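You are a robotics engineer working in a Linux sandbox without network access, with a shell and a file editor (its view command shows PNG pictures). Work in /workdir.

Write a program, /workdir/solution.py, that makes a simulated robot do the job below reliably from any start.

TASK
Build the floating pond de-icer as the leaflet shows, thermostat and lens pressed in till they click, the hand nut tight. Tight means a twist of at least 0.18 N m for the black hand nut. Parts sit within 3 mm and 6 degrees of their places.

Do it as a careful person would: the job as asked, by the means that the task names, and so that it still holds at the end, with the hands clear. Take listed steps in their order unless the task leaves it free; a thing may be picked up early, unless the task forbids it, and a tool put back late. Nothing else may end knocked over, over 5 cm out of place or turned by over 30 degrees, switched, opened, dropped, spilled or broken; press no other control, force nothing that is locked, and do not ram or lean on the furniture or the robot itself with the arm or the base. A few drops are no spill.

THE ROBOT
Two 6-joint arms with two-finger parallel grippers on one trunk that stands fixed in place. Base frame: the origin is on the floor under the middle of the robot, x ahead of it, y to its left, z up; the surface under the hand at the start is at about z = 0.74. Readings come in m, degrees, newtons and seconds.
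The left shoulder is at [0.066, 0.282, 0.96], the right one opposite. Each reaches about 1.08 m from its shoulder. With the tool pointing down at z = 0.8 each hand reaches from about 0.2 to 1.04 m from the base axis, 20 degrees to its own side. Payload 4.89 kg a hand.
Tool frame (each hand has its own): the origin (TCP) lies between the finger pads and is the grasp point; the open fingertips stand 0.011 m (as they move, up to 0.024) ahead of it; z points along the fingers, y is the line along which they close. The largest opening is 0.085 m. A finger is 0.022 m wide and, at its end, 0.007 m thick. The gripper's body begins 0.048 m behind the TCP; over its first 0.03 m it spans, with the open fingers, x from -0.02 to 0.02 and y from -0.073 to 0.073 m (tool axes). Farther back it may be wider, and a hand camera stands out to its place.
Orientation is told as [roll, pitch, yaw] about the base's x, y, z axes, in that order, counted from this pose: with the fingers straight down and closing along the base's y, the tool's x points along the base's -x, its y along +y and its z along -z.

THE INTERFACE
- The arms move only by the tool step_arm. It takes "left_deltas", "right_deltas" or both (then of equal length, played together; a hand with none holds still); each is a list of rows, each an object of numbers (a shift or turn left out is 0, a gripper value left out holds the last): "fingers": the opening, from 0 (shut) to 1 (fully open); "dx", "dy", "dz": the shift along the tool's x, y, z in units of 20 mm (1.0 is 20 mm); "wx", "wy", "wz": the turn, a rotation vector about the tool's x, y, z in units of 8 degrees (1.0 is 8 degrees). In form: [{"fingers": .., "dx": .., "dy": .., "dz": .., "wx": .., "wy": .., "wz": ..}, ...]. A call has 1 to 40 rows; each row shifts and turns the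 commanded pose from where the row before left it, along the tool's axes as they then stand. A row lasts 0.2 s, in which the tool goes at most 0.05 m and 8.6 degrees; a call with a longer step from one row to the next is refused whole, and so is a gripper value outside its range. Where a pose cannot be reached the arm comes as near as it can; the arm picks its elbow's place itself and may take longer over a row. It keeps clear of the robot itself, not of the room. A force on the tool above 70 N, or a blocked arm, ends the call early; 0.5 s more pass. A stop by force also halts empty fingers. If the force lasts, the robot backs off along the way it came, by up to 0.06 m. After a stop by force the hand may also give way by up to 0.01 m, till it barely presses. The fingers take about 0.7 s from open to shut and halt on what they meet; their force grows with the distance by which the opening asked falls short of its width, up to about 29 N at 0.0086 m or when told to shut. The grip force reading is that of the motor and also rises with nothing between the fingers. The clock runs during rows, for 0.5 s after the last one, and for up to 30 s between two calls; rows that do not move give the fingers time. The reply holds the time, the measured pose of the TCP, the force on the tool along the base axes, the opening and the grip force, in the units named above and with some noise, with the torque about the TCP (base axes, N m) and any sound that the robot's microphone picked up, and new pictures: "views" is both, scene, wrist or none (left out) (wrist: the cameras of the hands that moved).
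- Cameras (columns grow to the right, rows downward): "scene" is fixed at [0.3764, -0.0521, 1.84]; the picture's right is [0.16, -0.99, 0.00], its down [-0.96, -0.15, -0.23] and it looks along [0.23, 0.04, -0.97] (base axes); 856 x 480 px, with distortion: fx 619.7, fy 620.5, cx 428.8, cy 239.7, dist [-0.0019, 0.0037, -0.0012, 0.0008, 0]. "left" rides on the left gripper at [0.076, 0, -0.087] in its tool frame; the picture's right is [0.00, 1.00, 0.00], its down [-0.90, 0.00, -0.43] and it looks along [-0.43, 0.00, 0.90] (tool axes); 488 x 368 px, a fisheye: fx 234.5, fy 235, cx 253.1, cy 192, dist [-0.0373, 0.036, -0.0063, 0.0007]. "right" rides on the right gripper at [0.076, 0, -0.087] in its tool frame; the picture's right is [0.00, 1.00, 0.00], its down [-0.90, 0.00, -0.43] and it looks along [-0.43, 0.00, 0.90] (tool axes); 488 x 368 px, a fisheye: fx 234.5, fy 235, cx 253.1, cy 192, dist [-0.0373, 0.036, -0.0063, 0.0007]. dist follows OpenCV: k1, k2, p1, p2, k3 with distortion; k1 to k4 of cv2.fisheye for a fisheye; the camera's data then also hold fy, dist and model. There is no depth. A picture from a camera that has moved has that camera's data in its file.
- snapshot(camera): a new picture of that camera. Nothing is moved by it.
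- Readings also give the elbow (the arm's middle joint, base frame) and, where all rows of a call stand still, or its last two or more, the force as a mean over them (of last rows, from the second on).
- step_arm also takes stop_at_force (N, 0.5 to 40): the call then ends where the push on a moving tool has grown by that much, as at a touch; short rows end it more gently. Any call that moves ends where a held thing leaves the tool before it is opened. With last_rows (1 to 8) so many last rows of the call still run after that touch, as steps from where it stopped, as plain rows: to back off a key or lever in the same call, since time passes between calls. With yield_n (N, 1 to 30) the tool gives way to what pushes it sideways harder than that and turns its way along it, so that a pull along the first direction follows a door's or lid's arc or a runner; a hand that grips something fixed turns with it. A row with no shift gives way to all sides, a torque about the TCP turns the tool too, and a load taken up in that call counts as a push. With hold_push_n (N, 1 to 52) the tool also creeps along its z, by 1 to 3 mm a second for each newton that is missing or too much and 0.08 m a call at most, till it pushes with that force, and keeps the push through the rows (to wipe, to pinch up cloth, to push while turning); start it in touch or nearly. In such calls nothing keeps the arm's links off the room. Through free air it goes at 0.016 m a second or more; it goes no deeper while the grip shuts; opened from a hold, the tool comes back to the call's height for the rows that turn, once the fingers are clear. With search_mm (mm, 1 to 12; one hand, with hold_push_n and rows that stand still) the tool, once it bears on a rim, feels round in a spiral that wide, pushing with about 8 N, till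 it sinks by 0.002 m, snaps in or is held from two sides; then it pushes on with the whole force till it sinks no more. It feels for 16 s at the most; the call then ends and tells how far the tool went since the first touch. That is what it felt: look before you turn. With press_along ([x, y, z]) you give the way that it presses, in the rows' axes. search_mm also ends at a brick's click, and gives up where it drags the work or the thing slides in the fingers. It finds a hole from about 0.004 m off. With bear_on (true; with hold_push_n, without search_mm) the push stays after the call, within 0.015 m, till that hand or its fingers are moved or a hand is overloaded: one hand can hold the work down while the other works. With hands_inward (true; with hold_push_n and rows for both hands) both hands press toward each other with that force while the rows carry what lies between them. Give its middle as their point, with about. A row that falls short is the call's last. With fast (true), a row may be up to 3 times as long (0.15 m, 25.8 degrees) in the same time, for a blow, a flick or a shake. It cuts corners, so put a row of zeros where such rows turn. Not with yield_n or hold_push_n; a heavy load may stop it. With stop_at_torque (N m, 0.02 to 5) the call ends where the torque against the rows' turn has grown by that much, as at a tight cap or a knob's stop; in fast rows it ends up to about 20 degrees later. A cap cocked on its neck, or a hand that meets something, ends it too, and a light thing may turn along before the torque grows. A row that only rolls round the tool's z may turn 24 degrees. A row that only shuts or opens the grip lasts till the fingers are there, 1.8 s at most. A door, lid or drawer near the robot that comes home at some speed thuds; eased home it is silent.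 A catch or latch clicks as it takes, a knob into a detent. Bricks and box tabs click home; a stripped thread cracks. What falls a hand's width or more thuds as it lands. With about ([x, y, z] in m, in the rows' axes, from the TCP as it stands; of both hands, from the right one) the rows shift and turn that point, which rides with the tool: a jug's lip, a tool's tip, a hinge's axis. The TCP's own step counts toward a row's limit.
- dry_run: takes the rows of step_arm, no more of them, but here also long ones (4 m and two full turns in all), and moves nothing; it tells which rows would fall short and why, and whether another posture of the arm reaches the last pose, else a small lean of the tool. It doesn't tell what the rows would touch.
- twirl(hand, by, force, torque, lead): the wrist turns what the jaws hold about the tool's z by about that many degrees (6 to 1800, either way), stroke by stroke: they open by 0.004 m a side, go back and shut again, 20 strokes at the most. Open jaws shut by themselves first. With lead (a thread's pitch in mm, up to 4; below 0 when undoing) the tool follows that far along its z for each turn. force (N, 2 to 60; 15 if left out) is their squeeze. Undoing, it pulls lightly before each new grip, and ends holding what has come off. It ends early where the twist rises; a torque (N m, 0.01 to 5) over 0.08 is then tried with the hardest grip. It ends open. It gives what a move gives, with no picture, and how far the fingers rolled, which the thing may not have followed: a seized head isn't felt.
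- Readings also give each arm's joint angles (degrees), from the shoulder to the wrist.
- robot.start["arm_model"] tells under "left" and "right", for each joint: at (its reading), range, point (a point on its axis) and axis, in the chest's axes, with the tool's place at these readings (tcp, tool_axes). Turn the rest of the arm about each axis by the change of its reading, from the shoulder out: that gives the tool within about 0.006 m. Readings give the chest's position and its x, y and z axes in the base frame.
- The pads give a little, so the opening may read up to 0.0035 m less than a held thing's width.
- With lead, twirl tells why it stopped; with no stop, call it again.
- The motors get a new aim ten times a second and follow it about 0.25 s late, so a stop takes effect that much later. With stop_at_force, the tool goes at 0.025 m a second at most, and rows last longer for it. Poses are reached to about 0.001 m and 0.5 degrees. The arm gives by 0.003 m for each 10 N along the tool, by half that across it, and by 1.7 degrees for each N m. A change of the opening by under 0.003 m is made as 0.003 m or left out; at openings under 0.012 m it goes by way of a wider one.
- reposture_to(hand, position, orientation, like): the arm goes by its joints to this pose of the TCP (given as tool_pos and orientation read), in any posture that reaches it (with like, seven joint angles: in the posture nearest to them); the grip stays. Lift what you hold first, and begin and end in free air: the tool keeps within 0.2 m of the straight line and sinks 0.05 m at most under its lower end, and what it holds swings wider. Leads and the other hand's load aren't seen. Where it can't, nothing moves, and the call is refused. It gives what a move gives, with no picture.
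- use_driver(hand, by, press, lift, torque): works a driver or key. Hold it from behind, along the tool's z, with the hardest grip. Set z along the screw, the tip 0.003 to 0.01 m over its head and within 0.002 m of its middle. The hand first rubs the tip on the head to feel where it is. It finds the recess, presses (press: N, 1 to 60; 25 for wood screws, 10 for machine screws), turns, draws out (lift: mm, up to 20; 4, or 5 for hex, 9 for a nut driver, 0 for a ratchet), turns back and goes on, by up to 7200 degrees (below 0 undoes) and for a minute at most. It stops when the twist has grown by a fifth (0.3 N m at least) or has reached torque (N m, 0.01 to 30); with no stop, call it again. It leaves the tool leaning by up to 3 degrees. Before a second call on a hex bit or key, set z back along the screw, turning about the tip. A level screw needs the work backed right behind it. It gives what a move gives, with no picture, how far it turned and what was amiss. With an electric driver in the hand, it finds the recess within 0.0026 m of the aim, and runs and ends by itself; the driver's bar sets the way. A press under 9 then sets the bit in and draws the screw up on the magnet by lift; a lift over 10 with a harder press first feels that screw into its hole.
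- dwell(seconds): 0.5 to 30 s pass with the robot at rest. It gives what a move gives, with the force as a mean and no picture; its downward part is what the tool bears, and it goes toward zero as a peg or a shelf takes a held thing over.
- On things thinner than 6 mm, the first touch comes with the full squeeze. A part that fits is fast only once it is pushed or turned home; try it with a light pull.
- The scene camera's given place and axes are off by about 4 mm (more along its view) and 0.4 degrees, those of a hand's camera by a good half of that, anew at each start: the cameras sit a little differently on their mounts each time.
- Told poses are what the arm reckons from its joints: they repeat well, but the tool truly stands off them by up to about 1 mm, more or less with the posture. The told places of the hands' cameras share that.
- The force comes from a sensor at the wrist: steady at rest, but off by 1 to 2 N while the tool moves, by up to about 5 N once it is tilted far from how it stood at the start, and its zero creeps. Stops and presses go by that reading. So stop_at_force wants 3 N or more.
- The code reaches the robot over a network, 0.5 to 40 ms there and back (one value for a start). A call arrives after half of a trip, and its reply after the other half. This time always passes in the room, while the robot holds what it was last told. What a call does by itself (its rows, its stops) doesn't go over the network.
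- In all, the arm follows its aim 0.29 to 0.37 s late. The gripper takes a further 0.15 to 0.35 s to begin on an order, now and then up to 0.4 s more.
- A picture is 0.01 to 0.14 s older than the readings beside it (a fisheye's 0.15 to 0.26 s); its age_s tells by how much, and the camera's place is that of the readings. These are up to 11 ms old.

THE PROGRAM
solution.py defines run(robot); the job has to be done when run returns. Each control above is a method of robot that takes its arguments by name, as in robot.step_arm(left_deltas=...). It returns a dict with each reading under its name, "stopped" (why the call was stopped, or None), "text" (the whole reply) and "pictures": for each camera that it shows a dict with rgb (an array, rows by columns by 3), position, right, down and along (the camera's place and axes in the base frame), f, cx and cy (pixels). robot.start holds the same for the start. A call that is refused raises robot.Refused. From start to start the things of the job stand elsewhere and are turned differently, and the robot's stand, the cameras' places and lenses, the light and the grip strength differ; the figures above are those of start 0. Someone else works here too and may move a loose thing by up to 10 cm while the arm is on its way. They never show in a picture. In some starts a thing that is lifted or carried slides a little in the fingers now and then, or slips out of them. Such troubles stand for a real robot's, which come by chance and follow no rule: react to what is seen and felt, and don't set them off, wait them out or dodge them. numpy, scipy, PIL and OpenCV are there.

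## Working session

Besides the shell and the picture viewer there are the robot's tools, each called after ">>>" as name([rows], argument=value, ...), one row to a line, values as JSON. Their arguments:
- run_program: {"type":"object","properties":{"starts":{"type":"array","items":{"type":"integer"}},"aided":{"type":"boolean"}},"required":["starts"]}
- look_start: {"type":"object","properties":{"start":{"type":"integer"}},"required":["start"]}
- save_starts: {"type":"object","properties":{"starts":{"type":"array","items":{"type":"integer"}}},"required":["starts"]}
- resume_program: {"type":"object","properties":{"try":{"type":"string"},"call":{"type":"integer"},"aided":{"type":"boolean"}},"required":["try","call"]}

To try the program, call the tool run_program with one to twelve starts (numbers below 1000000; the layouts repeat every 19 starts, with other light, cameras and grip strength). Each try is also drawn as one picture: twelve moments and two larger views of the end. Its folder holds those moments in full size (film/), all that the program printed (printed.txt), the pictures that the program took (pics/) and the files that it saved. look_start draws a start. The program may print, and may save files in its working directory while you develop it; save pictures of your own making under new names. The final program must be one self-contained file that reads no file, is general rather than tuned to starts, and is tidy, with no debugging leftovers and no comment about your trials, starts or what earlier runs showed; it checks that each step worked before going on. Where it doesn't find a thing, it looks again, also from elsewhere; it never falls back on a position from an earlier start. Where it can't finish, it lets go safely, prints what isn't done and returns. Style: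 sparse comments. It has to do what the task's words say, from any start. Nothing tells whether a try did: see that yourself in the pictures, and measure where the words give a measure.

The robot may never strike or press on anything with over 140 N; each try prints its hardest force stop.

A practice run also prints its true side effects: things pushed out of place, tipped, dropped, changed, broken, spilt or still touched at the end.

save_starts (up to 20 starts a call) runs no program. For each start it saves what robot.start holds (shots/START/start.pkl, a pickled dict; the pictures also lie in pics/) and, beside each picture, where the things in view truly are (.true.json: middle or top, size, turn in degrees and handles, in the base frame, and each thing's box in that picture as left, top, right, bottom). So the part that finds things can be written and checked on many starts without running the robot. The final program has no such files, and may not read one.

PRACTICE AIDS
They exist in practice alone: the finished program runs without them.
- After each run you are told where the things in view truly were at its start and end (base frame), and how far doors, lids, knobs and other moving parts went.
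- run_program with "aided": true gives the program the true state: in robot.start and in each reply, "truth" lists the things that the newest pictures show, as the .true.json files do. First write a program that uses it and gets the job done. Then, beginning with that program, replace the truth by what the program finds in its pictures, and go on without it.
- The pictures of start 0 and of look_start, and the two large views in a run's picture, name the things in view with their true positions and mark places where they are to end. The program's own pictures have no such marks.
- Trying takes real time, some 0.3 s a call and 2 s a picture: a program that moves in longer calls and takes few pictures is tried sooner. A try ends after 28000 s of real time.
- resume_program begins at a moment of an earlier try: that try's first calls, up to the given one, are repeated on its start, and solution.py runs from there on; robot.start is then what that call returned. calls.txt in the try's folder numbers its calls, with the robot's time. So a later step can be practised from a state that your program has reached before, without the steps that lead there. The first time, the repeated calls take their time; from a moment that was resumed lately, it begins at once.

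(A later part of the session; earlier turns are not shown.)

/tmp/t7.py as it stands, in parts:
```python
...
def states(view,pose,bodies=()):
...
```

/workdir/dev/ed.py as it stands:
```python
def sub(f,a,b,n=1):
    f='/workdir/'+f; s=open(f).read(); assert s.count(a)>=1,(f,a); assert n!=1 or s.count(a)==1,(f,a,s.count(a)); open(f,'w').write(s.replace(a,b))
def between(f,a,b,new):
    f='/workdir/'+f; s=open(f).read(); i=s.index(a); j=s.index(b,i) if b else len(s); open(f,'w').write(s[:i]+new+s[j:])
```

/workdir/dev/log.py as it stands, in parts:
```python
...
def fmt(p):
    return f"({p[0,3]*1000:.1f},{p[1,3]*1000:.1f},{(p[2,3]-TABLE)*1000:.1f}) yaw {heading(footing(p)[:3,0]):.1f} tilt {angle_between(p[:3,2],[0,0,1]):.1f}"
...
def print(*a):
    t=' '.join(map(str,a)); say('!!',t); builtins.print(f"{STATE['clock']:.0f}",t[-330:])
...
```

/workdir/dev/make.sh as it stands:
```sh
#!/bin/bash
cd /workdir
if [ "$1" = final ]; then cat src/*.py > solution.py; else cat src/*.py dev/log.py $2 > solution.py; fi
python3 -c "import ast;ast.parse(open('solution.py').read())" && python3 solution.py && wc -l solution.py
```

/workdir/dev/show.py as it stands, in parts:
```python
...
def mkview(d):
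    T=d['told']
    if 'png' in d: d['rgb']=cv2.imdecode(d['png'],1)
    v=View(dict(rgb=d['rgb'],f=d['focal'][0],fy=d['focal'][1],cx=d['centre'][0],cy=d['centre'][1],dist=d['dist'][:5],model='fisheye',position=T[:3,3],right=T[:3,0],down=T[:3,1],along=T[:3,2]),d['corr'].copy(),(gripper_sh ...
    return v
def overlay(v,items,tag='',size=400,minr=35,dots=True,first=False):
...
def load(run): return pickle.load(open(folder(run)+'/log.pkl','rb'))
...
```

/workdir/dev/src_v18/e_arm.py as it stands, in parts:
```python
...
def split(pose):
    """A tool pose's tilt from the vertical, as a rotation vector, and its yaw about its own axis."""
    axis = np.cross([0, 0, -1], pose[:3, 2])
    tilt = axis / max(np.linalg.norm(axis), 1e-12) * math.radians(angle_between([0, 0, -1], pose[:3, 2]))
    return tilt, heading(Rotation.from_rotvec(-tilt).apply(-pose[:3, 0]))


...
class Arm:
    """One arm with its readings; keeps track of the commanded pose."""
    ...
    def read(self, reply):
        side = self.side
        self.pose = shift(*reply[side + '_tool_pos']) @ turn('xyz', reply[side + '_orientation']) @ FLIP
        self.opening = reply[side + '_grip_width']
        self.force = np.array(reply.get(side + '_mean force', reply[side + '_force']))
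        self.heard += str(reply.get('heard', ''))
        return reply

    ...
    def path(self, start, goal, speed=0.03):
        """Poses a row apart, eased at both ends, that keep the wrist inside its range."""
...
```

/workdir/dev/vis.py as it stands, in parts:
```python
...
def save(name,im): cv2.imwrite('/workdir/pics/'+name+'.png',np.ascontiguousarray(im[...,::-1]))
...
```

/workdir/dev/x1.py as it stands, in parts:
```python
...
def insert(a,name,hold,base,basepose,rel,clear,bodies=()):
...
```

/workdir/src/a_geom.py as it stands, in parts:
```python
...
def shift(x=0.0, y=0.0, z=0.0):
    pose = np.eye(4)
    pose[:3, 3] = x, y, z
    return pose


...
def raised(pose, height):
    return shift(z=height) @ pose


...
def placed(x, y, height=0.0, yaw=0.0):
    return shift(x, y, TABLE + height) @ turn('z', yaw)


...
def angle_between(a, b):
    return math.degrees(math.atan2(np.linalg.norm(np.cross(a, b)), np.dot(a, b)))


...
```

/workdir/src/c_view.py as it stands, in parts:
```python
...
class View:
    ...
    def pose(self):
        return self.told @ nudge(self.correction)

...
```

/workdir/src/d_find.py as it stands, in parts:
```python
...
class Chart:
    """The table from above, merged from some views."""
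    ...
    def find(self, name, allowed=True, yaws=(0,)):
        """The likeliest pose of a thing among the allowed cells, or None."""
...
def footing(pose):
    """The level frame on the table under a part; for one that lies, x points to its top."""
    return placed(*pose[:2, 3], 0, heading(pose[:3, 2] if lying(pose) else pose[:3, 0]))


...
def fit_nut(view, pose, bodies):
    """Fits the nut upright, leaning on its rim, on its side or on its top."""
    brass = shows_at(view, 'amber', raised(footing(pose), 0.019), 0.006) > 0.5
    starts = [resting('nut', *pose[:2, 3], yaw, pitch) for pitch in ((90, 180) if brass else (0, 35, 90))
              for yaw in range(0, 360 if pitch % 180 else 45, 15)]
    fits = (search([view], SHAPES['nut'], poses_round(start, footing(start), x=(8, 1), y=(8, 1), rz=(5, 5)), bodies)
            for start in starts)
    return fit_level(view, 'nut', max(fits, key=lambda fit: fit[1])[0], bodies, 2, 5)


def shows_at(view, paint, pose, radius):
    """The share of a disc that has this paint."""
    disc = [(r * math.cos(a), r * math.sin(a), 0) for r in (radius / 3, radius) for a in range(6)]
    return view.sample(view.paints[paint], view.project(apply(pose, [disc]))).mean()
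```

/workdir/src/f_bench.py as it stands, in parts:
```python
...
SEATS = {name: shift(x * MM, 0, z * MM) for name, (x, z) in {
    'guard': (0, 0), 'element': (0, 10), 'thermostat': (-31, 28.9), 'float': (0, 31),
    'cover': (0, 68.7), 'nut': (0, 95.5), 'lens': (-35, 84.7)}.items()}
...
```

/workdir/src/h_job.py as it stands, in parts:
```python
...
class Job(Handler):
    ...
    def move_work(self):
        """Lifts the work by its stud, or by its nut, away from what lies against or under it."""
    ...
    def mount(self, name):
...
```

```bash
cd /workdir && cat > /tmp/t10.py <<'E'
import sys,time; sys.path.insert(0,'/workdir/dev')
from show import *
exec(open('/tmp/t7.py').read().split('cases=')[0])
ims=[]
for run in ('20:57','20:59','20:63','20:64','21:57','21:59','21:63','21:64'):
    L=load(run)
    for i,l in enumerate(L):
        if not(l[2] and l[2][0][0]=='nut') or l[1]['load'] or l[1]['opening']<.08: continue
        v=mkview(l[1]); t=l[1]['truth']['nut']; P=l[2][-1][1]
        o=states(v,placed(*t['centre'][:2])); b=max(o,key=lambda k:o[k][0])
        print(run,i,'true',t['tilt'],'got %.0f'%angle_between(P[:3,2],[0,0,1]),'|',' '.join(f'{k}: {s:.2f}/{m:.2f}' for k,(s,m,_) in o.items()))
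        if run=='21:59' and i==22: ims+=[overlay(v,[('nut',o[k][2])],str(k),400,20,dots=d) for k,d in ((35,0),(35,1),(90,1))]; print(dict(l[1]['things'])['nut'][:3,3], v.pose[:3,3])
save('a',grid_(ims,3))
E
python3 /tmp/t10.py
```

```text
20:57 16 true 0 got 0 | 0: 0.75/0.76 35: 0.64/0.55 90: 0.30/0.34 180: 0.54/0.58
20:57 19 true 0 got 0 | 0: 0.71/0.71 35: 0.59/0.49 90: 0.34/0.45 180: 0.51/0.52
20:57 22 true 0 got 0 | 0: 0.72/0.77 35: 0.56/0.51 90: 0.31/0.37 180: 0.51/0.55
20:57 25 true 0 got 0 | 0: 0.71/0.76 35: 0.57/0.56 90: 0.31/0.51 180: 0.51/0.54
20:57 28 true 36 got 35 | 0: 0.59/0.51 35: 0.68/0.59 90: 0.40/0.57 180: 0.50/0.40
20:57 33 true 36 got 35 | 0: 0.56/0.51 35: 0.69/0.64 90: 0.41/0.52 180: 0.46/0.41
20:57 36 true 0 got 0 | 0: 0.73/0.79 35: 0.57/0.62 90: 0.33/0.49 180: 0.52/0.56
20:57 40 true 0 got 0 | 0: 0.61/0.84 35: 0.51/0.54 90: 0.26/0.36 180: 0.43/0.49
20:57 43 true 90 got 90 | 0: 0.30/0.26 35: 0.33/0.34 90: 0.46/0.83 180: 0.29/0.21
20:59 16 true 0 got 0 | 0: 0.71/0.71 35: 0.65/0.65 90: 0.34/0.35 180: 0.50/0.53
20:59 19 true 0 got 0 | 0: 0.65/0.83 35: 0.57/0.63 90: 0.39/0.52 180: 0.45/0.55
20:59 22 true 0 got 0 | 0: 0.65/0.68 35: 0.56/0.65 90: 0.28/0.48 180: 0.45/0.42
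20:59 25 true 36 got 35 | 0: 0.49/0.60 35: 0.63/0.60 90: 0.37/0.52 180: 0.43/0.41
20:59 30 true 36 got 35 | 0: 0.50/0.58 35: 0.60/0.54 90: 0.36/0.57 180: 0.42/0.50
20:59 33 true 0 got 0 | 0: 0.65/0.84 35: 0.55/0.59 90: 0.29/0.46 180: 0.47/0.60
20:59 37 true 0 got 0 | 0: 0.72/0.86 35: 0.57/0.61 90: 0.33/0.47 180: 0.52/0.56
20:59 40 true 90 got 90 | 0: 0.35/0.35 35: 0.38/0.36 90: 0.56/0.83 180: 0.34/0.24
20:63 16 true 0 got 0 | 0: 0.73/0.84 35: 0.61/0.44 90: 0.31/0.42 180: 0.53/0.55
20:63 19 true 36 got 35 | 0: 0.56/0.66 35: 0.69/0.63 90: 0.39/0.50 180: 0.47/0.44
20:63 24 true 36 got 35 | 0: 0.55/0.61 35: 0.67/0.57 90: 0.39/0.62 180: 0.47/0.45
20:63 27 true 0 got 0 | 0: 0.68/0.76 35: 0.60/0.58 90: 0.36/0.40 180: 0.47/0.51
20:63 31 true 0 got 0 | 0: 0.70/0.77 35: 0.57/0.55 90: 0.30/0.48 180: 0.50/0.58
20:63 34 true 90 got 90 | 0: 0.34/0.33 35: 0.37/0.35 90: 0.54/0.77 180: 0.30/0.25
20:64 17 true 0 got 0 | 0: 0.72/0.75 35: 0.60/0.47 90: 0.31/0.36 180: 0.51/0.52
20:64 20 true 36 got 35 | 0: 0.57/0.49 35: 0.68/0.65 90: 0.39/0.55 180: 0.50/0.41
20:64 25 true 36 got 35 | 0: 0.59/0.55 35: 0.68/0.63 90: 0.41/0.57 180: 0.49/0.41
20:64 28 true 0 got 0 | 0: 0.68/0.73 35: 0.58/0.54 90: 0.29/0.25 180: 0.48/0.51
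20:64 32 true 0 got 0 | 0: 0.59/0.72 35: 0.50/0.51 90: 0.26/0.36 180: 0.42/0.52
20:64 35 true 90 got 90 | 0: 0.35/0.33 35: 0.39/0.37 90: 0.45/0.72 180: 0.32/0.19
21:57 16 true 0 got 0 | 0: 0.72/0.81 35: 0.65/0.50 90: 0.31/0.34 180: 0.52/0.58
21:57 19 true 90 got 90 | 0: 0.35/0.21 35: 0.43/0.35 90: 0.51/0.51 180: 0.33/0.22
21:57 22 true 180 got 180 | 0: 0.76/0.53 35: 0.65/0.45 90: 0.42/0.33 180: 0.80/0.71
21:57 27 true 180 got 180 | 0: 0.77/0.49 35: 0.66/0.48 90: 0.43/0.30 180: 0.83/0.67
21:57 30 true 90 got 90 | 0: 0.37/0.19 35: 0.44/0.43 90: 0.49/0.60 180: 0.32/0.24
21:57 33 true 90 got 90 | 0: 0.38/0.34 35: 0.38/0.39 90: 0.50/0.53 180: 0.32/0.25
21:57 36 true 0 got 0 | 0: 0.56/0.77 35: 0.48/0.60 90: 0.24/0.34 180: 0.39/0.51
21:59 16 true 0 got 0 | 0: 0.75/0.76 35: 0.64/0.66 90: 0.35/0.39 180: 0.50/0.48
21:59 19 true 90 got 90 | 0: 0.36/0.35 35: 0.40/0.38 90: 0.54/0.59 180: 0.31/0.33
21:59 22 true 90 got 35 | 0: 0.35/0.39 35: 0.41/0.46 90: 0.38/0.63 180: 0.29/0.30
[ 0.5    -0.25    0.7563] [ 0.45199618 -0.25023299  0.98025356]
21:63 16 true 0 got 0 | 0: 0.73/0.83 35: 0.60/0.54 90: 0.32/0.36 180: 0.53/0.57
21:63 19 true 90 got 90 | 0: 0.35/0.31 35: 0.39/0.34 90: 0.50/0.74 180: 0.33/0.26
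21:63 22 true 90 got 90 | 0: 0.34/0.26 35: 0.38/0.40 90: 0.42/0.56 180: 0.29/0.28
21:63 25 true 180 got 180 | 0: 0.71/0.68 35: 0.62/0.41 90: 0.39/0.33 180: 0.79/0.83
21:63 30 true 180 got 180 | 0: 0.69/0.55 35: 0.63/0.53 90: 0.41/0.34 180: 0.78/0.79
21:63 33 true 90 got 90 | 0: 0.39/0.37 35: 0.41/0.37 90: 0.52/0.79 180: 0.34/0.27
21:63 36 true 90 got 90 | 0: 0.33/0.34 35: 0.40/0.37 90: 0.57/0.66 180: 0.31/0.32
21:63 39 true 0 got 0 | 0: 0.70/0.80 35: 0.59/0.56 90: 0.28/0.34 180: 0.50/0.57
21:64 16 true 0 got 0 | 0: 0.71/0.72 35: 0.60/0.48 90: 0.30/0.37 180: 0.52/0.57
21:64 19 true 90 got 90 | 0: 0.34/0.30 35: 0.39/0.27 90: 0.46/0.75 180: 0.32/0.17
21:64 22 true 90 got 90 | 0: 0.30/0.28 35: 0.33/0.24 90: 0.41/0.56 180: 0.26/0.18
21:64 25 true 180 got 180 | 0: 0.71/0.63 35: 0.60/0.41 90: 0.38/0.36 180: 0.76/0.73
21:64 30 true 180 got 180 | 0: 0.64/0.59 35: 0.54/0.45 90: 0.39/0.27 180: 0.73/0.69
21:64 33 true 90 got 90 | 0: 0.33/0.34 35: 0.39/0.33 90: 0.44/0.75 180: 0.32/0.18
21:64 36 true 90 got 90 | 0: 0.30/0.32 35: 0.35/0.41 90: 0.48/0.57 180: 0.28/0.28
21:64 39 true 0 got 0 | 0: 0.59/0.73 35: 0.50/0.51 90: 0.25/0.32 180: 0.43/0.54
```

View /workdir/pics/a.png

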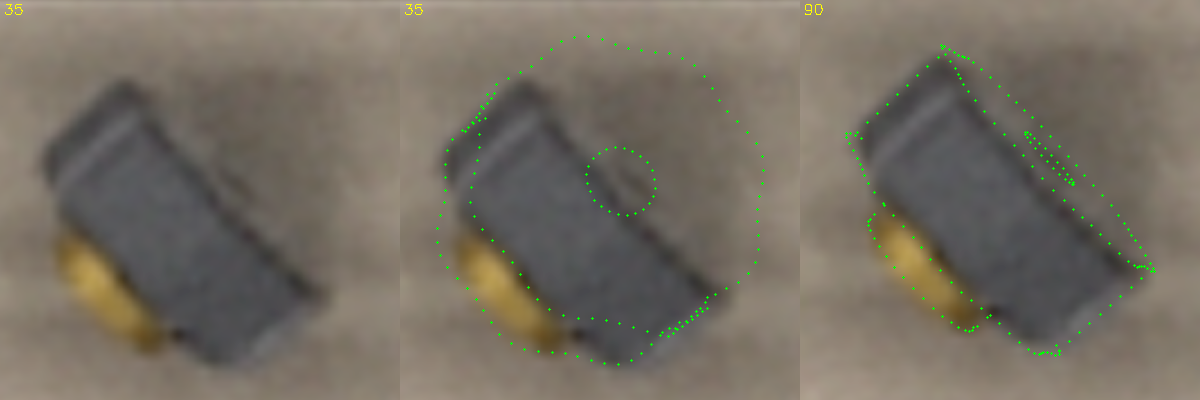

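```bash
cd /workdir && cat > /tmp/e1.py <<'E'
exec(open('dev/ed.py').read())
sub('src/d_find.py',"shows_at(view, 'amber', raised(footing(pose), 0.019), 0.006) > 0.5","shows_at(view, 'amber', raised(footing(pose), 0.016), 0.018) > 0.035")
sub('src/d_find.py',"""    disc = [(r * math.cos(a), r * math.sin(a), 0) for r in (radius / 3, radius) for a in range(6)]
""","""    disc = [(x * radius, y * radius, 0) for x, y in itertools.product(np.linspace(-1, 1, 21), repeat=2)
            if math.hypot(x, y) <= 1]
""")
E
python3 /tmp/e1.py; cat > /tmp/t10.py <<'E'
import sys,time; sys.path.insert(0,'/workdir/dev')
from show import *
import collections
R=collections.defaultdict(list)
for run in ['20:57','20:59','20:63','20:64','21:57','21:59','21:63','21:64','19:57','19:59','19:63','19:64']+[f'18:{s}' for s in (59,60,61,62,63,64,66,67,68,69,70)]:
    L=load(run)
    for i,l in enumerate(L):
        if not(l[2] and l[2][0][0]=='nut') or l[1]['load'] or l[1]['opening']<.08: continue
        v=mkview(l[1]); t=l[1]['truth']['nut']; P=Chart([v],t['centre'][:2],.06).find('nut')
        if P is None: print('lost',run,i); continue
        R[t['tilt']].append(round(float(shows_at(v,'amber',raised(P,.016),.018)),3))
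        if np.linalg.norm(P[:2,3]-t['centre'][:2])>.005: print(run,i,t['tilt'],P[:2,3]-t['centre'][:2])
for k in R: print(k,sorted(R[k]))
E
python3 /tmp/t10.py
```

```text
0 [0.0, 0.0, 0.0, 0.0, 0.0, 0.0, 0.0, 0.0, 0.0, 0.0, 0.0, 0.0, 0.001, 0.001, 0.001, 0.001, 0.001, 0.001, 0.001, 0.001, 0.001, 0.001, 0.001, 0.001, 0.001, 0.001, 0.001, 0.002, 0.002, 0.002, 0.002, 0.002, 0.002, 0.002, 0.002, 0.002, 0.002, 0.003, 0.003, 0.003, 0.003, 0.003, 0.003, 0.004, 0.004, 0.004, 0.004, 0.004, 0.005, 0.005, 0.006, 0.006, 0.007, 0.007, 0.008]
36 [0.0, 0.0, 0.0, 0.0, 0.0, 0.0, 0.0, 0.0, 0.0, 0.0, 0.0, 0.0, 0.0, 0.0, 0.0, 0.0, 0.0, 0.0, 0.0, 0.0, 0.0, 0.0, 0.0, 0.0, 0.0, 0.0, 0.0, 0.0, 0.0, 0.0, 0.0, 0.0, 0.0, 0.0, 0.0, 0.0, 0.0, 0.0, 0.0, 0.0]
90 [0.066, 0.07, 0.07, 0.072, 0.073, 0.073, 0.074, 0.078, 0.088, 0.088, 0.089, 0.09, 0.093, 0.094, 0.094, 0.095, 0.096, 0.096, 0.097, 0.097, 0.098, 0.098, 0.098, 0.099, 0.1, 0.1, 0.101, 0.101, 0.101, 0.101, 0.102, 0.103, 0.103, 0.104, 0.106, 0.112, 0.116, 0.121, 0.123, 0.132, 0.135]
180 [0.257, 0.261, 0.278, 0.282, 0.286, 0.288]
```

```bash
cd /workdir && cat > dev/h_move.py <<'E'
_install=Job.install
DONE=set()
def install(self,name):
    if name=='float' and name not in DONE:
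        DONE.add(name); keep=SEATS['float']; SEATS['float']=keep@shift(.003,-.003)
        try: self.mount('float')
        finally: SEATS['float']=keep
    _install(self,name)
    if name in ('thermostat','float','cover','nut') and ('m',name) not in DONE:
        DONE.add(('m',name)); print('MOVE after',name,fmt(self.bench.work))
        try: self.move_work()
        except Unfinished as e: print('no move',e)
        print('MOVED',fmt(self.bench.work))
Job.install=install
_feel=Arm.feel
def feel(self,goal,force=4.0,*a,**k):
    if force>=18: return False
    return _feel(self,goal,force,*a,**k)
Arm.feel=feel
E
dev/make.sh log dev/h_move.py
```

```text
1848 solution.py
```

>>> run_program(starts=[57,63,64,67], aided=true)

```text
start 57: the program ran to its end; ended at 901 s after 412 calls; force stops 0; side effects: none; picture: runs/022_start57/film.png
truly, at the start (base frame, m): slotted heater guard middle [0.576, -0.025, 0.79], turned 28.0 degrees; heating element middle [0.593, -0.237, 0.774], turned 156.0 degrees; ring float middle [0.636, 0.197, 0.759], turned -177.0 degrees; teal cover middle [0.878, -0.359, 0.748], turned -72.0 degrees; red thermostat middle [0.711, -0.357, 0.748], turned 24.0 degrees; black hand nut middle [0.624, -0.45, 0.749], turned 122.0 degrees; amber lens middle [0.792, 0.228, 0.748], turned 64.0 degrees
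truly, at the end (base frame, m): slotted heater guard middle [0.58, 0.001, 0.79], turned -92.0 degrees; heating element middle [0.581, 0.001, 0.784], turned -91.0 degrees; ring float middle [0.581, 0.0, 0.79], turned -177.0 degrees; teal cover middle [0.58, 0.0, 0.817], turned -91.0 degrees; black hand nut middle [0.58, 0.001, 0.835], turned 144.0 degrees; amber lens middle [0.545, 0.001, 0.825], turned -141.0 degrees
297 Trying again: the right arm fell short.
316 MOVE after thermostat (560.4,-21.5,0.0) yaw 0.6 tilt 0.0
340 MOVED (441.0,-0.4,0.0) yaw 0.8 tilt 0.0
390 MOVE after float (443.1,-2.1,0.0) yaw -0.0 tilt 0.0
416 MOVED (580.4,-0.3,0.0) yaw 0.1 tilt 0.0
470 MOVE after cover (579.6,-0.1,0.0) yaw 0.8 tilt 0.0
493 MOVED (461.0,20.0,0.0) yaw 0.8 tilt 0.0
720 MOVE after nut (460.3,18.3,0.0) yaw -0.7 tilt 0.0
742 MOVED (580.0,-0.8,0.0) yaw -0.9 tilt 0.0
881 Trying again: the left arm fell short.
END 901 s, cpu 29 calls 412 views 96

start 63: the program ran to its end; ended at 1020 s after 474 calls; force stops 0; side effects: none; picture: runs/022_start63/film.png
truly, at the start (base frame, m): slotted heater guard middle [0.828, 0.095, 0.79], turned -92.0 degrees; heating element middle [0.667, -0.071, 0.774], turned -115.0 degrees; ring float middle [0.766, 0.297, 0.759], turned -81.0 degrees; teal cover middle [0.838, -0.097, 0.748], turned -110.0 degrees; red thermostat middle [0.617, 0.077, 0.748], turned -88.0 degrees; black hand nut middle [0.761, -0.213, 0.749], turned 15.0 degrees; amber lens middle [0.708, 0.138, 0.748], turned -14.0 degrees
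truly, at the end (base frame, m): slotted heater guard middle [0.52, -0.001, 0.79], turned -89.0 degrees; heating element middle [0.52, 0.0, 0.784], turned -90.0 degrees; ring float middle [0.52, -0.001, 0.79], turned -77.0 degrees; teal cover middle [0.52, 0.0, 0.817], turned -93.0 degrees; black hand nut middle [0.52, -0.001, 0.835], turned 4.0 degrees; amber lens middle [0.485, 0.002, 0.825], turned -123.0 degrees
298 MOVE after thermostat (501.6,-20.4,0.0) yaw -0.7 tilt 0.0
322 MOVED (640.2,-20.1,0.0) yaw -0.9 tilt 0.0
371 MOVE after float (642.8,-22.0,0.0) yaw 0.7 tilt 0.0
397 MOVED (520.3,-1.6,0.0) yaw -1.8 tilt 0.0
448 MOVE after cover (522.2,-1.0,0.0) yaw -1.3 tilt 0.0
471 MOVED (640.0,-39.3,0.0) yaw -4.2 tilt 0.0
498 Trying again: the nut has slid in the fingers.
545 Trying again: the nut has slid in the fingers.
592 Trying again: the nut has slid in the fingers.
838 MOVE after nut (639.6,-37.3,0.0) yaw -2.9 tilt 0.0
861 MOVED (520.6,-0.7,0.0) yaw -2.8 tilt 0.0
1000 Trying again: the left arm fell short.
END 1020 s, cpu 36 calls 474 views 114

start 64: the program ran to its end; ended at 953 s after 430 calls; force stops 0; side effects: none; picture: runs/022_start64/film.png
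truly, at the start (base frame, m): slotted heater guard middle [0.75, 0.069, 0.79], turned -85.0 degrees; heating element middle [0.557, -0.027, 0.774], turned 12.0 degrees; ring float middle [0.597, 0.314, 0.759], turned -119.0 degrees; teal cover middle [0.773, -0.104, 0.748], turned -166.0 degrees; red thermostat middle [0.707, -0.206, 0.748], turned -11.0 degrees; black hand nut middle [0.599, -0.178, 0.749], turned 118.0 degrees; amber lens middle [0.758, 0.287, 0.748], turned -152.0 degrees; leaflet middle [0.969, 0.022, 0.873], turned -86.0 degrees
truly, at the end (base frame, m): slotted heater guard middle [0.581, 0.1, 0.79], turned -90.0 degrees; heating element middle [0.581, 0.1, 0.784], turned -90.0 degrees; ring float middle [0.581, 0.1, 0.79], turned -131.0 degrees; teal cover middle [0.581, 0.101, 0.817], turned -91.0 degrees; black hand nut middle [0.581, 0.1, 0.835], turned 142.0 degrees; amber lens middle [0.546, 0.101, 0.825], turned -133.0 degrees
310 Trying again: the right arm fell short.
333 Trying again: the right arm fell short.
352 MOVE after thermostat (463.9,139.3,0.0) yaw -0.0 tilt 0.0
377 MOVED (560.3,0.1,0.0) yaw -0.0 tilt 0.0
429 MOVE after float (562.1,-3.0,0.0) yaw 0.0 tilt 0.0
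455 MOVED (500.2,99.7,0.0) yaw 0.4 tilt 0.0
511 MOVE after cover (500.9,101.2,0.0) yaw -1.9 tilt 0.0
534 MOVED (560.2,-20.1,0.0) yaw -2.2 tilt 0.0
762 MOVE after nut (557.6,-17.8,0.0) yaw -1.2 tilt 0.0
785 MOVED (580.1,100.3,0.0) yaw -1.1 tilt 0.0
933 Trying again: the left arm fell short.
END 953 s, cpu 30 calls 430 views 99

start 67: the program ran to its end; ended at 950 s after 422 calls; force stops 0; side effects: none; picture: runs/022_start67/film.png
truly, at the start (base frame, m): slotted heater guard middle [0.593, 0.016, 0.79], turned 91.0 degrees; heating element middle [0.545, -0.173, 0.774], turned -86.0 degrees; ring float middle [0.529, 0.214, 0.759], turned -83.0 degrees; teal cover middle [0.717, -0.246, 0.748], turned -97.0 degrees; red thermostat middle [0.754, -0.016, 0.748], turned -180.0 degrees; black hand nut middle [0.661, -0.367, 0.749], turned -106.0 degrees; amber lens middle [0.811, 0.21, 0.748], turned 137.0 degrees; leaflet middle [0.949, 0.0, 0.873], turned -90.0 degrees
truly, at the end (base frame, m): slotted heater guard middle [0.559, 0.001, 0.79], turned -88.0 degrees; heating element middle [0.559, 0.001, 0.784], turned -88.0 degrees; ring float middle [0.559, 0.001, 0.79], turned -81.0 degrees; teal cover middle [0.559, 0.001, 0.817], turned -89.0 degrees; black hand nut middle [0.559, 0.001, 0.835], turned -125.0 degrees; amber lens middle [0.524, 0.0, 0.825], turned -147.0 degrees
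302 Trying again: the right arm fell short.
322 MOVE after thermostat (563.0,1.5,0.0) yaw 0.4 tilt 0.0
346 MOVED (440.4,0.0,0.0) yaw -0.2 tilt 0.0
361 Trying again: the float has moved.
424 MOVE after float (439.7,-0.4,0.0) yaw 0.1 tilt 0.0
450 MOVED (559.9,-0.2,0.0) yaw 0.2 tilt 0.0
502 MOVE after cover (560.6,0.7,0.0) yaw -0.3 tilt 0.0
526 MOVED (560.8,-120.2,0.0) yaw -0.2 tilt 0.0
750 MOVE after nut (560.4,-120.3,0.0) yaw 1.9 tilt 0.0
774 MOVED (560.1,-0.4,0.0) yaw 1.8 tilt 0.0
930 Trying again: the left arm fell short.
END 950 s, cpu 30 calls 422 views 100
```

```bash
cd /workdir && for s in 57 64; do echo == $s; grep -n -B9 -A10 "fell short" runs/022_start$s/trace.txt | cut -c1-210 | head -60; done
```

```text
== 57
87-  268.7    >> #128 right {'stop_at_force': 4.5} r12 ok [] z 60.7 F [0.1, -0.1, -0.1] Tz 0.0 w 0.0156
88-  272.0    >> #129 right {'stop_at_force': 10} r14 ok [] z 54.9 F [0.0, 0.2, 1.8] Tz -0.01 w 0.0156
89-  272.0   lowered gap 0.9
90-  272.0 release #129 right
91-  277.0 click #131 thermostat
92-  277.0 find_work #131 right element
93-  280.2   v42 fit element (559.3,-21.7,10.0) yaw 1.3 tilt 0.0 m 0.76 moved 0.9  | true (560,-22,44) yaw 1 tilt 0
94-  289.7    >> #136 right {'stop_at_force': 5} r17 ok [] z 66.7 F [0.0, 0.0, 1.1] Tz -0.01 w 0.0
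95-  294.3    >> #137 right {'hold_push_n': 50}  ['heard: snap'] z 64.1 F [-10.9, -4.1, 49.3] Tz -0.02 w 0.0
96:  297.1 !! Trying again: the right arm fell short.
97-  297.1 recover #139
98-  299.9 click #140 thermostat
99-  299.9 find_work #140 right element
100-  303.3   v43 fit element (560.4,-21.5,10.0) yaw 0.6 tilt 0.0 m 0.73 moved 1.1  | true (561,-22,44) yaw 1 tilt 0
101-  312.8    >> #145 right {'stop_at_force': 5} r17 ok [] z 65.4 F [0.1, 0.0, 0.6] Tz 0.0 w 0.0
102-  315.8 !! MOVE after thermostat (560.4,-21.5,0.0) yaw 0.6 tilt 0.0
103-  315.8 move_work #146
104-  315.8 find_work #146 right element
105-  319.2   v44 fit element (560.4,-21.7,10.0) yaw 0.8 tilt 0.0 m 0.79 moved 0.2  | true (561,-22,44) yaw 1 tilt 0
106-  335.9    >> #153 right {'stop_at_force': 4.5} r25 ok [] z 111.9 F [0.1, 0.5, -2.3] Tz 0.02 w 0.0076
--
250-  855.0   v93 fit cover (581.4,-0.1,68.7) yaw -1.3 tilt 0.0 m 0.63 moved 0.7  | true (581,0,77) yaw -1 tilt 0
251-  859.2    >> #394 left {'stop_at_force': 4.5} r12 ok [] z 110.8 F [0.4, -0.3, 1.6] Tz 0.01 w 0.016
252-  859.2   lowered gap 1.7
253-  859.2 release #394 left
254-  862.9 click #396 lens
255-  862.9 find_work #396 left cover
256-  866.1   v94 fit cover (581.0,-0.5,68.7) yaw -0.6 tilt 0.0 m 0.64 moved 0.5  | true (581,0,77) yaw -1 tilt 0
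257-  874.0    >> #401 left {'stop_at_force': 5} r16 ok [] z 121.9 F [0.3, -0.4, 1.9] Tz 0.0 w 0.0
258-  878.6    >> #402 left {'hold_push_n': 50}  ['heard: snap'] z 120.2 F [-10.4, 5.1, 49.5] Tz 0.02 w 0.0
259:  881.4 !! Trying again: the left arm fell short.
260-  881.4 recover #404
261-  883.6 click #405 lens
262-  883.6 find_work #405 left cover
263-  887.0   v95 fit cover (580.8,0.4,68.7) yaw -2.0 tilt 0.0 m 0.61 moved 1.0  | true (580,0,77) yaw -1 tilt 0
264-  895.1    >> #410 left {'stop_at_force': 5} r17 ok [] z 120.6 F [0.7, 0.2, 2.1] Tz 0.02 w 0.0
265-  897.3 recover #411
== 64
92-  281.0    >> #137 right {'stop_at_force': 4.5} r7 ok [] z 61.5 F [0.5, 0.4, 0.9] Tz 0.01 w 0.016
93-  283.2    >> #138 right {'stop_at_force': 10} r8 ok [] z 60.3 F [-0.3, 0.3, 2.0] Tz 0.02 w 0.016
94-  286.7    >> #139 right {'stop_at_force': 16} r15 ok [] z 56.8 F [0.5, 0.6, 1.7] Tz 0.02 w 0.016
95-  286.7   lowered gap 2.3
96-  286.7 release #139 right
97-  291.0 click #141 thermostat
98-  291.0 find_work #141 right element
99-  294.2   v44 fit element (456.1,141.0,10.0) yaw -1.0 tilt 0.0 m 0.66 moved 0.3  | true (456,140,44) yaw -1 tilt 0
100-  302.8    >> #146 right {'stop_at_force': 5} r12 ok [] z 70.8 F [-1.1, 0.6, 0.7] Tz 0.01 w 0.0
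101:  310.3 !! Trying again: the right arm fell short.
102-  310.3 recover #149
103-  313.4 click #150 thermostat
104-  313.4 find_work #150 right element
105-  316.8   v45 fit element (460.4,140.9,10.0) yaw -0.6 tilt 0.0 m 0.56 moved 0.3  | true (460,140,44) yaw 0 tilt 0
106-  325.6    >> #155 right {'stop_at_force': 5} r13 ok [] z 70.3 F [-0.9, 0.3, 1.1] Tz 0.02 w 0.0
107-  331.7    >> #157 right {}  ['heard: snap'] z 64.6 F [-3.9, 4.9, 17.1] Tz 0.01 w 0.0
108:  333.2 !! Trying again: the right arm fell short.
109-  333.2 recover #158
110-  336.0 click #159 thermostat
111-  336.0 find_work #159 right element
112-  339.5   v46 fit element (463.9,139.3,10.0) yaw -0.0 tilt 0.0 m 0.68 moved 1.5  | true (463,139,44) yaw 0 tilt 0
113-  349.3    >> #164 right {'stop_at_force': 5} r19 ok [] z 65.3 F [-0.4, 0.5, 1.0] Tz 0.01 w 0.0
114-  352.3 !! MOVE after thermostat (463.9,139.3,0.0) yaw -0.0 tilt 0.0
115-  352.3 move_work #165
116-  352.3 find_work #165 right element
117-  355.6   v47 fit element (463.4,139.4,10.0) yaw -0.0 tilt 0.0 m 0.70 moved 0.5  | true (463,139,44) yaw 0 tilt 0
118-  372.9    >> #172 right {'stop_at_force': 4.5} r25 ok [] z 111.9 F [-0.6, 0.7, -2.3] Tz -0.01 w 0.0076
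--
262-  905.3   v96 fit cover (580.5,99.6,68.7) yaw -0.8 tilt 0.0 m 0.60 moved 0.3  | true (581,101,77) yaw -1 tilt 0
263-  910.5    >> #412 left {'stop_at_force': 4.5} r16 ok [] z 111.7 F [0.3, -0.3, 0.1] Tz -0.01 w 0.016
264-  910.5   lowered gap 1.7
265-  910.5 release #412 left
266-  914.2 click #414 lens
267-  914.2 find_work #414 left cover
268-  917.5   v97 fit cover (580.1,99.8,68.7) yaw -1.5 tilt 0.0 m 0.67 moved 0.4  | true (581,101,77) yaw -1 tilt 0
269-  925.3    >> #419 left {'stop_at_force': 5} r15 ok [] z 121.2 F [0.7, 0.0, 0.6] Tz -0.01 w 0.0
270-  929.9    >> #420 left {'hold_push_n': 50}  ['heard: snap'] z 119.5 F [-8.4, 3.7, 49.1] Tz 0.0 w 0.0
271:  932.8 !! Trying again: the left arm fell short.
272-  932.8 recover #422
273-  935.0 click #423 lens
274-  935.0 find_work #423 left cover
275-  938.5   v98 fit cover (580.5,99.8,68.7) yaw 0.3 tilt 0.0 m 0.64 moved 0.4  | true (581,101,77) yaw -1 tilt 0
276-  946.8    >> #428 left {'stop_at_force': 5} r17 ok [] z 120.0 F [-0.6, -0.2, 1.0] Tz -0.01 w 0.0
277-  949.1 recover #429
```

```bash
cd /workdir && grep -n "hold nut\|!!" runs/022_start63/trace.txt | cut -c1-170; for s in 57 63 64 67; do echo == $s; grep -A14 "centre_float" runs/022_start$s/trace.txt | grep "fit float" | cut -c1-150; done; python3 dev/stats.py 22
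```

```text
96:  298.3 !! MOVE after thermostat (501.6,-20.4,0.0) yaw -0.7 tilt 0.0
101:  322.2 !! MOVED (640.2,-20.1,0.0) yaw -0.9 tilt 0.0
124:  370.9 !! MOVE after float (642.8,-22.0,0.0) yaw 0.7 tilt 0.0
133:  396.6 !! MOVED (520.3,-1.6,0.0) yaw -1.8 tilt 0.0
156:  448.5 !! MOVE after cover (522.2,-1.0,0.0) yaw -1.3 tilt 0.0
161:  471.4 !! MOVED (640.0,-39.3,0.0) yaw -4.2 tilt 0.0
172:  492.8   v68 hold nut [-1.5, -0.2, 0.0, 0.0, -0.0, 0.9] (730.3,-187.2,45.0) yaw -5.8 tilt 0.1  | true (728,-187,45) yaw 107 tilt 0
174:  497.6   v69 hold nut [failed] (639.6,-38.8,129.8) yaw -5.8 tilt 0.1  | true (637,-38,130) yaw 107 tilt 0
175:  497.6 !! Trying again: the nut has slid in the fingers.
189:  540.0   v74 hold nut [-0.7, -0.1, 0.0, -0.0, -0.0, -2.7] (552.8,-188.9,44.8) yaw -1.7 tilt 0.3  | true (551,-189,45) yaw 108 tilt 0
191:  544.8   v75 hold nut [failed] (638.9,-39.3,129.6) yaw -1.7 tilt 0.3  | true (636,-39,130) yaw 108 tilt 0
192:  544.8 !! Trying again: the nut has slid in the fingers.
206:  587.4   v80 hold nut [-1.4, -0.5, 0.0, 0.0, -0.0, 1.7] (553.8,-188.9,45.0) yaw -5.9 tilt 0.4  | true (552,-188,45) yaw 109 tilt 0
208:  592.1   v81 hold nut [failed] (639.5,-38.2,128.8) yaw -6.0 tilt 0.2  | true (637,-38,129) yaw 109 tilt 0
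209:  592.1 !! Trying again: the nut has slid in the fingers.
223:  633.8   v86 hold nut [-1.3, -0.1, 0.0, -0.0, -0.0, 1.7] (554.2,-189.1,45.0) yaw -5.8 tilt 0.0  | true (552,-189,45) yaw 107 tilt 1
225:  638.6   v87 hold nut [-0.3, -0.1, 0.0, 0.0, -0.0, 2.8] (640.0,-38.7,128.7) yaw -8.6 tilt 0.0  | true (638,-38,129) yaw 107 tilt 1
227:  640.0   v88 hold nut [-0.3, -0.1, 0.0, -0.0, -0.0, -3.4] (640.1,-38.8,128.7) yaw -5.2 tilt 0.0  | true (638,-38,129) yaw 107 tilt 1
230:  643.4   v89 hold nut [0.4, 0.2, 0.0, 0.0, -0.0, 0.6] (639.0,-38.9,115.5) yaw -6.4 tilt 0.0  | true (637,-39,116) yaw 107 tilt 1
233:  647.9   v90 hold nut [0.3, -0.1, 0.0, 0.0, -0.0, 1.2] (639.5,-39.6,112.7) yaw -7.5 tilt 0.0  | true (637,-39,113) yaw 107 tilt 1
253:  838.0 !! MOVE after nut (639.6,-37.3,0.0) yaw -2.9 tilt 0.0
258:  861.4 !! MOVED (520.6,-0.7,0.0) yaw -2.8 tilt 0.0
307: 1000.1 !! Trying again: the left arm fell short.
== 57
  390.4   v52 fit float (443.5,-2.2,31.0) yaw -0.0 tilt 0.0 m 0.87 moved 0.4  | true (443,-2,50) yaw -85 tilt 0
  415.5   v54 fit float (581.0,-0.4,31.0) yaw 0.1 tilt 0.0 m 0.81 moved 0.6  | true (580,0,50) yaw -85 tilt 0
== 63
  370.9   v51 fit float (643.9,-22.7,31.0) yaw 0.7 tilt 0.0 m 0.72 moved 1.3  | true (644,-23,50) yaw 9 tilt 0
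  396.6   v53 fit float (521.3,-1.4,31.0) yaw -1.8 tilt 0.0 m 0.69 moved 1.0  | true (522,-1,50) yaw 9 tilt 0
== 64
  429.2   v55 fit float (561.4,-3.9,31.0) yaw 0.0 tilt 0.0 m 0.80 moved 1.1  | true (561,-3,50) yaw -43 tilt 0
  454.7   v57 fit float (499.9,98.6,31.0) yaw 0.4 tilt 0.0 m 0.77 moved 1.1  | true (500,99,50) yaw -42 tilt 0
== 67
  424.3   v56 fit float (439.5,-0.5,31.0) yaw 0.1 tilt 0.0 m 0.77 moved 0.3  | true (440,0,50) yaw 8 tilt 0
  450.2   v58 fit float (559.4,-0.2,31.0) yaw 0.2 tilt 0.0 m 0.81 moved 0.4  | true (560,1,50) yaw 8 tilt 0
fit cover err                n= 33 med   0.85 best   0.10 worst 1.66@22:63/57 1.56@22:63/56 1.49@22:64/96 1.41@22:64/95
fit cover m                  n= 33 med   0.69 best   0.91 worst 0.49@22:63/111 0.50@22:67/97 0.51@22:63/109 0.53@22:64/61
fit cover work err           n= 43 med   0.78 best   0.28 worst 1.80@22:67/99 1.50@22:64/97 1.50@22:67/98 1.48@22:64/77
fit cover work m             n= 43 med   0.79 best   0.91 worst 0.53@22:63/112 0.54@22:63/113 0.59@22:67/98 0.61@22:57/95
fit element err              n= 29 med   0.78 best   0.14 worst 2.16@22:67/41 2.02@22:64/43 1.20@22:63/41 1.20@22:64/63
fit element m                n= 29 med   0.69 best   0.89 worst 0.50@22:64/63 0.55@22:57/60 0.58@22:63/39 0.60@22:63/40
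fit element work err         n= 41 med   0.85 best   0.14 worst 1.78@22:63/52 1.56@22:57/52 1.55@22:67/59 1.46@22:63/42
fit element work m           n= 41 med   0.67 best   0.88 worst 0.41@22:63/51 0.46@22:63/52 0.51@22:63/54 0.52@22:57/52
fit float err                n=  9 med   2.02 best   1.39 worst 81.89@22:67/47 2.91@22:67/52 2.88@22:64/51 2.11@22:57/48
fit float m                  n=  9 med   0.58 best   0.83 worst 0.06@22:67/47 0.50@22:63/47 0.52@22:64/51 0.56@22:67/52
fit float work err           n= 13 med   0.81 best   0.32 worst 1.40@22:67/46 1.34@22:67/58 1.14@22:64/49 1.10@22:67/50
fit float work m             n= 13 med   0.81 best   0.94 worst 0.69@22:63/53 0.72@22:63/51 0.77@22:64/57 0.77@22:67/56
fit guard err                n= 40 med   1.08 best   0.10 worst 4.70@22:63/4 4.02@22:63/5 3.71@22:64/5 3.26@22:64/6
fit guard m                  n= 40 med   0.65 best   0.76 worst 0.45@22:63/4 0.45@22:63/5 0.46@22:57/4 0.49@22:57/5
fit guard work err           n=  4 med   0.63 best   0.54 worst 1.36@22:63/16 0.73@22:64/17 0.54@22:57/16 0.54@22:67/16
fit guard work m             n=  4 med   0.70 best   0.74 worst 0.66@22:64/17 0.67@22:63/16 0.72@22:57/16 0.74@22:67/16
fit nut err                  n= 14 med   0.90 best   0.36 worst 2.22@22:63/72 2.04@22:63/73 1.41@22:63/78 1.39@22:63/84
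fit nut m                    n= 14 med   0.53 best   0.59 worst 0.39@22:63/73 0.44@22:64/71 0.47@22:57/68 0.47@22:64/70
fit nut work err             n=  7 med   0.64 best   0.45 worst 1.53@22:63/71 1.12@22:63/83 1.04@22:63/77 0.64@22:67/70
fit nut work m               n=  7 med   0.80 best   0.88 worst 0.73@22:64/69 0.75@22:57/66 0.75@22:63/71 0.80@22:63/77
gap cover                    n=  4 med   0.30 best   0.10 worst 0.50@22:57 0.40@22:64 0.20@22:67 0.10@22:63
gap element                  n=  4 med   0.15 best  -0.10 worst 2.00@22:57 0.30@22:67 0.00@22:64 -0.10@22:63
gap float                    n=  4 med   0.35 best  -0.20 worst 4.50@22:64 0.60@22:63 0.10@22:57 -0.20@22:67
gap lens                     n=  4 med   1.75 best   1.70 worst 1.90@22:63 1.80@22:67 1.70@22:57 1.70@22:64
gap nut                      n=  4 med   7.35 best   7.30 worst 7.50@22:57 7.40@22:63 7.30@22:64 7.30@22:67
gap thermostat               n=  4 med   0.95 best   0.80 worst 2.30@22:64 1.00@22:63 0.90@22:57 0.80@22:67
hold cover err               n= 20 med   0.86 best   0.10 worst 1.58@22:63/61 1.53@22:67/63 1.53@22:63/60 1.51@22:63/59
hold element err             n= 20 med   0.82 best   0.50 worst 1.55@22:64/24 1.25@22:63/21 1.20@22:67/23 1.12@22:63/22
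hold float err               n= 12 med   1.14 best   0.32 worst 2.33@22:57/51 1.71@22:63/48 1.51@22:63/50 1.48@22:63/49
hold lens err                n= 16 med   1.17 best   0.20 worst 1.90@22:64/95 1.25@22:67/96 1.22@22:67/97 1.21@22:64/96
hold nut err                 n= 23 med   2.12 best   0.54 worst 2.92@22:63/75 2.89@22:64/74 2.72@22:63/69 2.69@22:64/73
hold thermostat err          n= 17 med   1.53 best   0.20 worst 3.22@22:64/43 2.83@22:64/42 2.72@22:64/41 2.32@22:67/39
plug lens err                n= 24 med   1.22 best   0.20 worst 2.11@22:64/90 2.06@22:67/83 1.96@22:64/86 1.92@22:67/82
plug lens lead               n=  7 med   1.00 best   3.50 worst 0.40@22:57/86 0.50@22:64/89 0.70@22:63/105 1.00@22:67/90
plug lens lead lying         n= 16 med   4.10 best   6.30 worst 1.60@22:67/82 2.30@22:63/100 2.50@22:64/81 3.10@22:57/82
plug lens q                  n= 24 med   0.99 best   1.00 worst 0.94@22:57/83 0.97@22:57/87 0.98@22:57/79 0.98@22:63/96
plug thermostat err          n= 24 med   0.77 best   0.14 worst 1.75@22:67/34 1.65@22:63/35 1.30@22:64/28 1.27@22:67/35
plug thermostat lead         n=  8 med 286.15 best 330.70 worst 244.80@22:64/35 253.00@22:63/34 254.50@22:57/34 256.90@22:67/34
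plug thermostat lead lying   n= 16 med 129.90 best 159.10 worst 109.00@22:67/27 114.40@22:64/28 118.70@22:63/27 121.80@22:63/26
plug thermostat q            n= 24 med   1.27 best   1.41 worst 0.94@22:63/34 0.95@22:57/34 0.95@22:64/35 0.96@22:67/34
study lens err               n= 24 med   1.07 best   0.14 worst 3.41@22:67/85 2.68@22:67/84 2.06@22:64/84 1.78@22:57/81
study thermostat err         n= 24 med   1.00 best   0.14 worst 2.30@22:67/37 2.21@22:63/29 2.19@22:64/38 1.99@22:67/36
```

```bash
cd /workdir && python3 dev/ov.py 400 22:63/67,68,69,87,89/nut 22:64/72,73,75/nut
```

```text
(no output)
```

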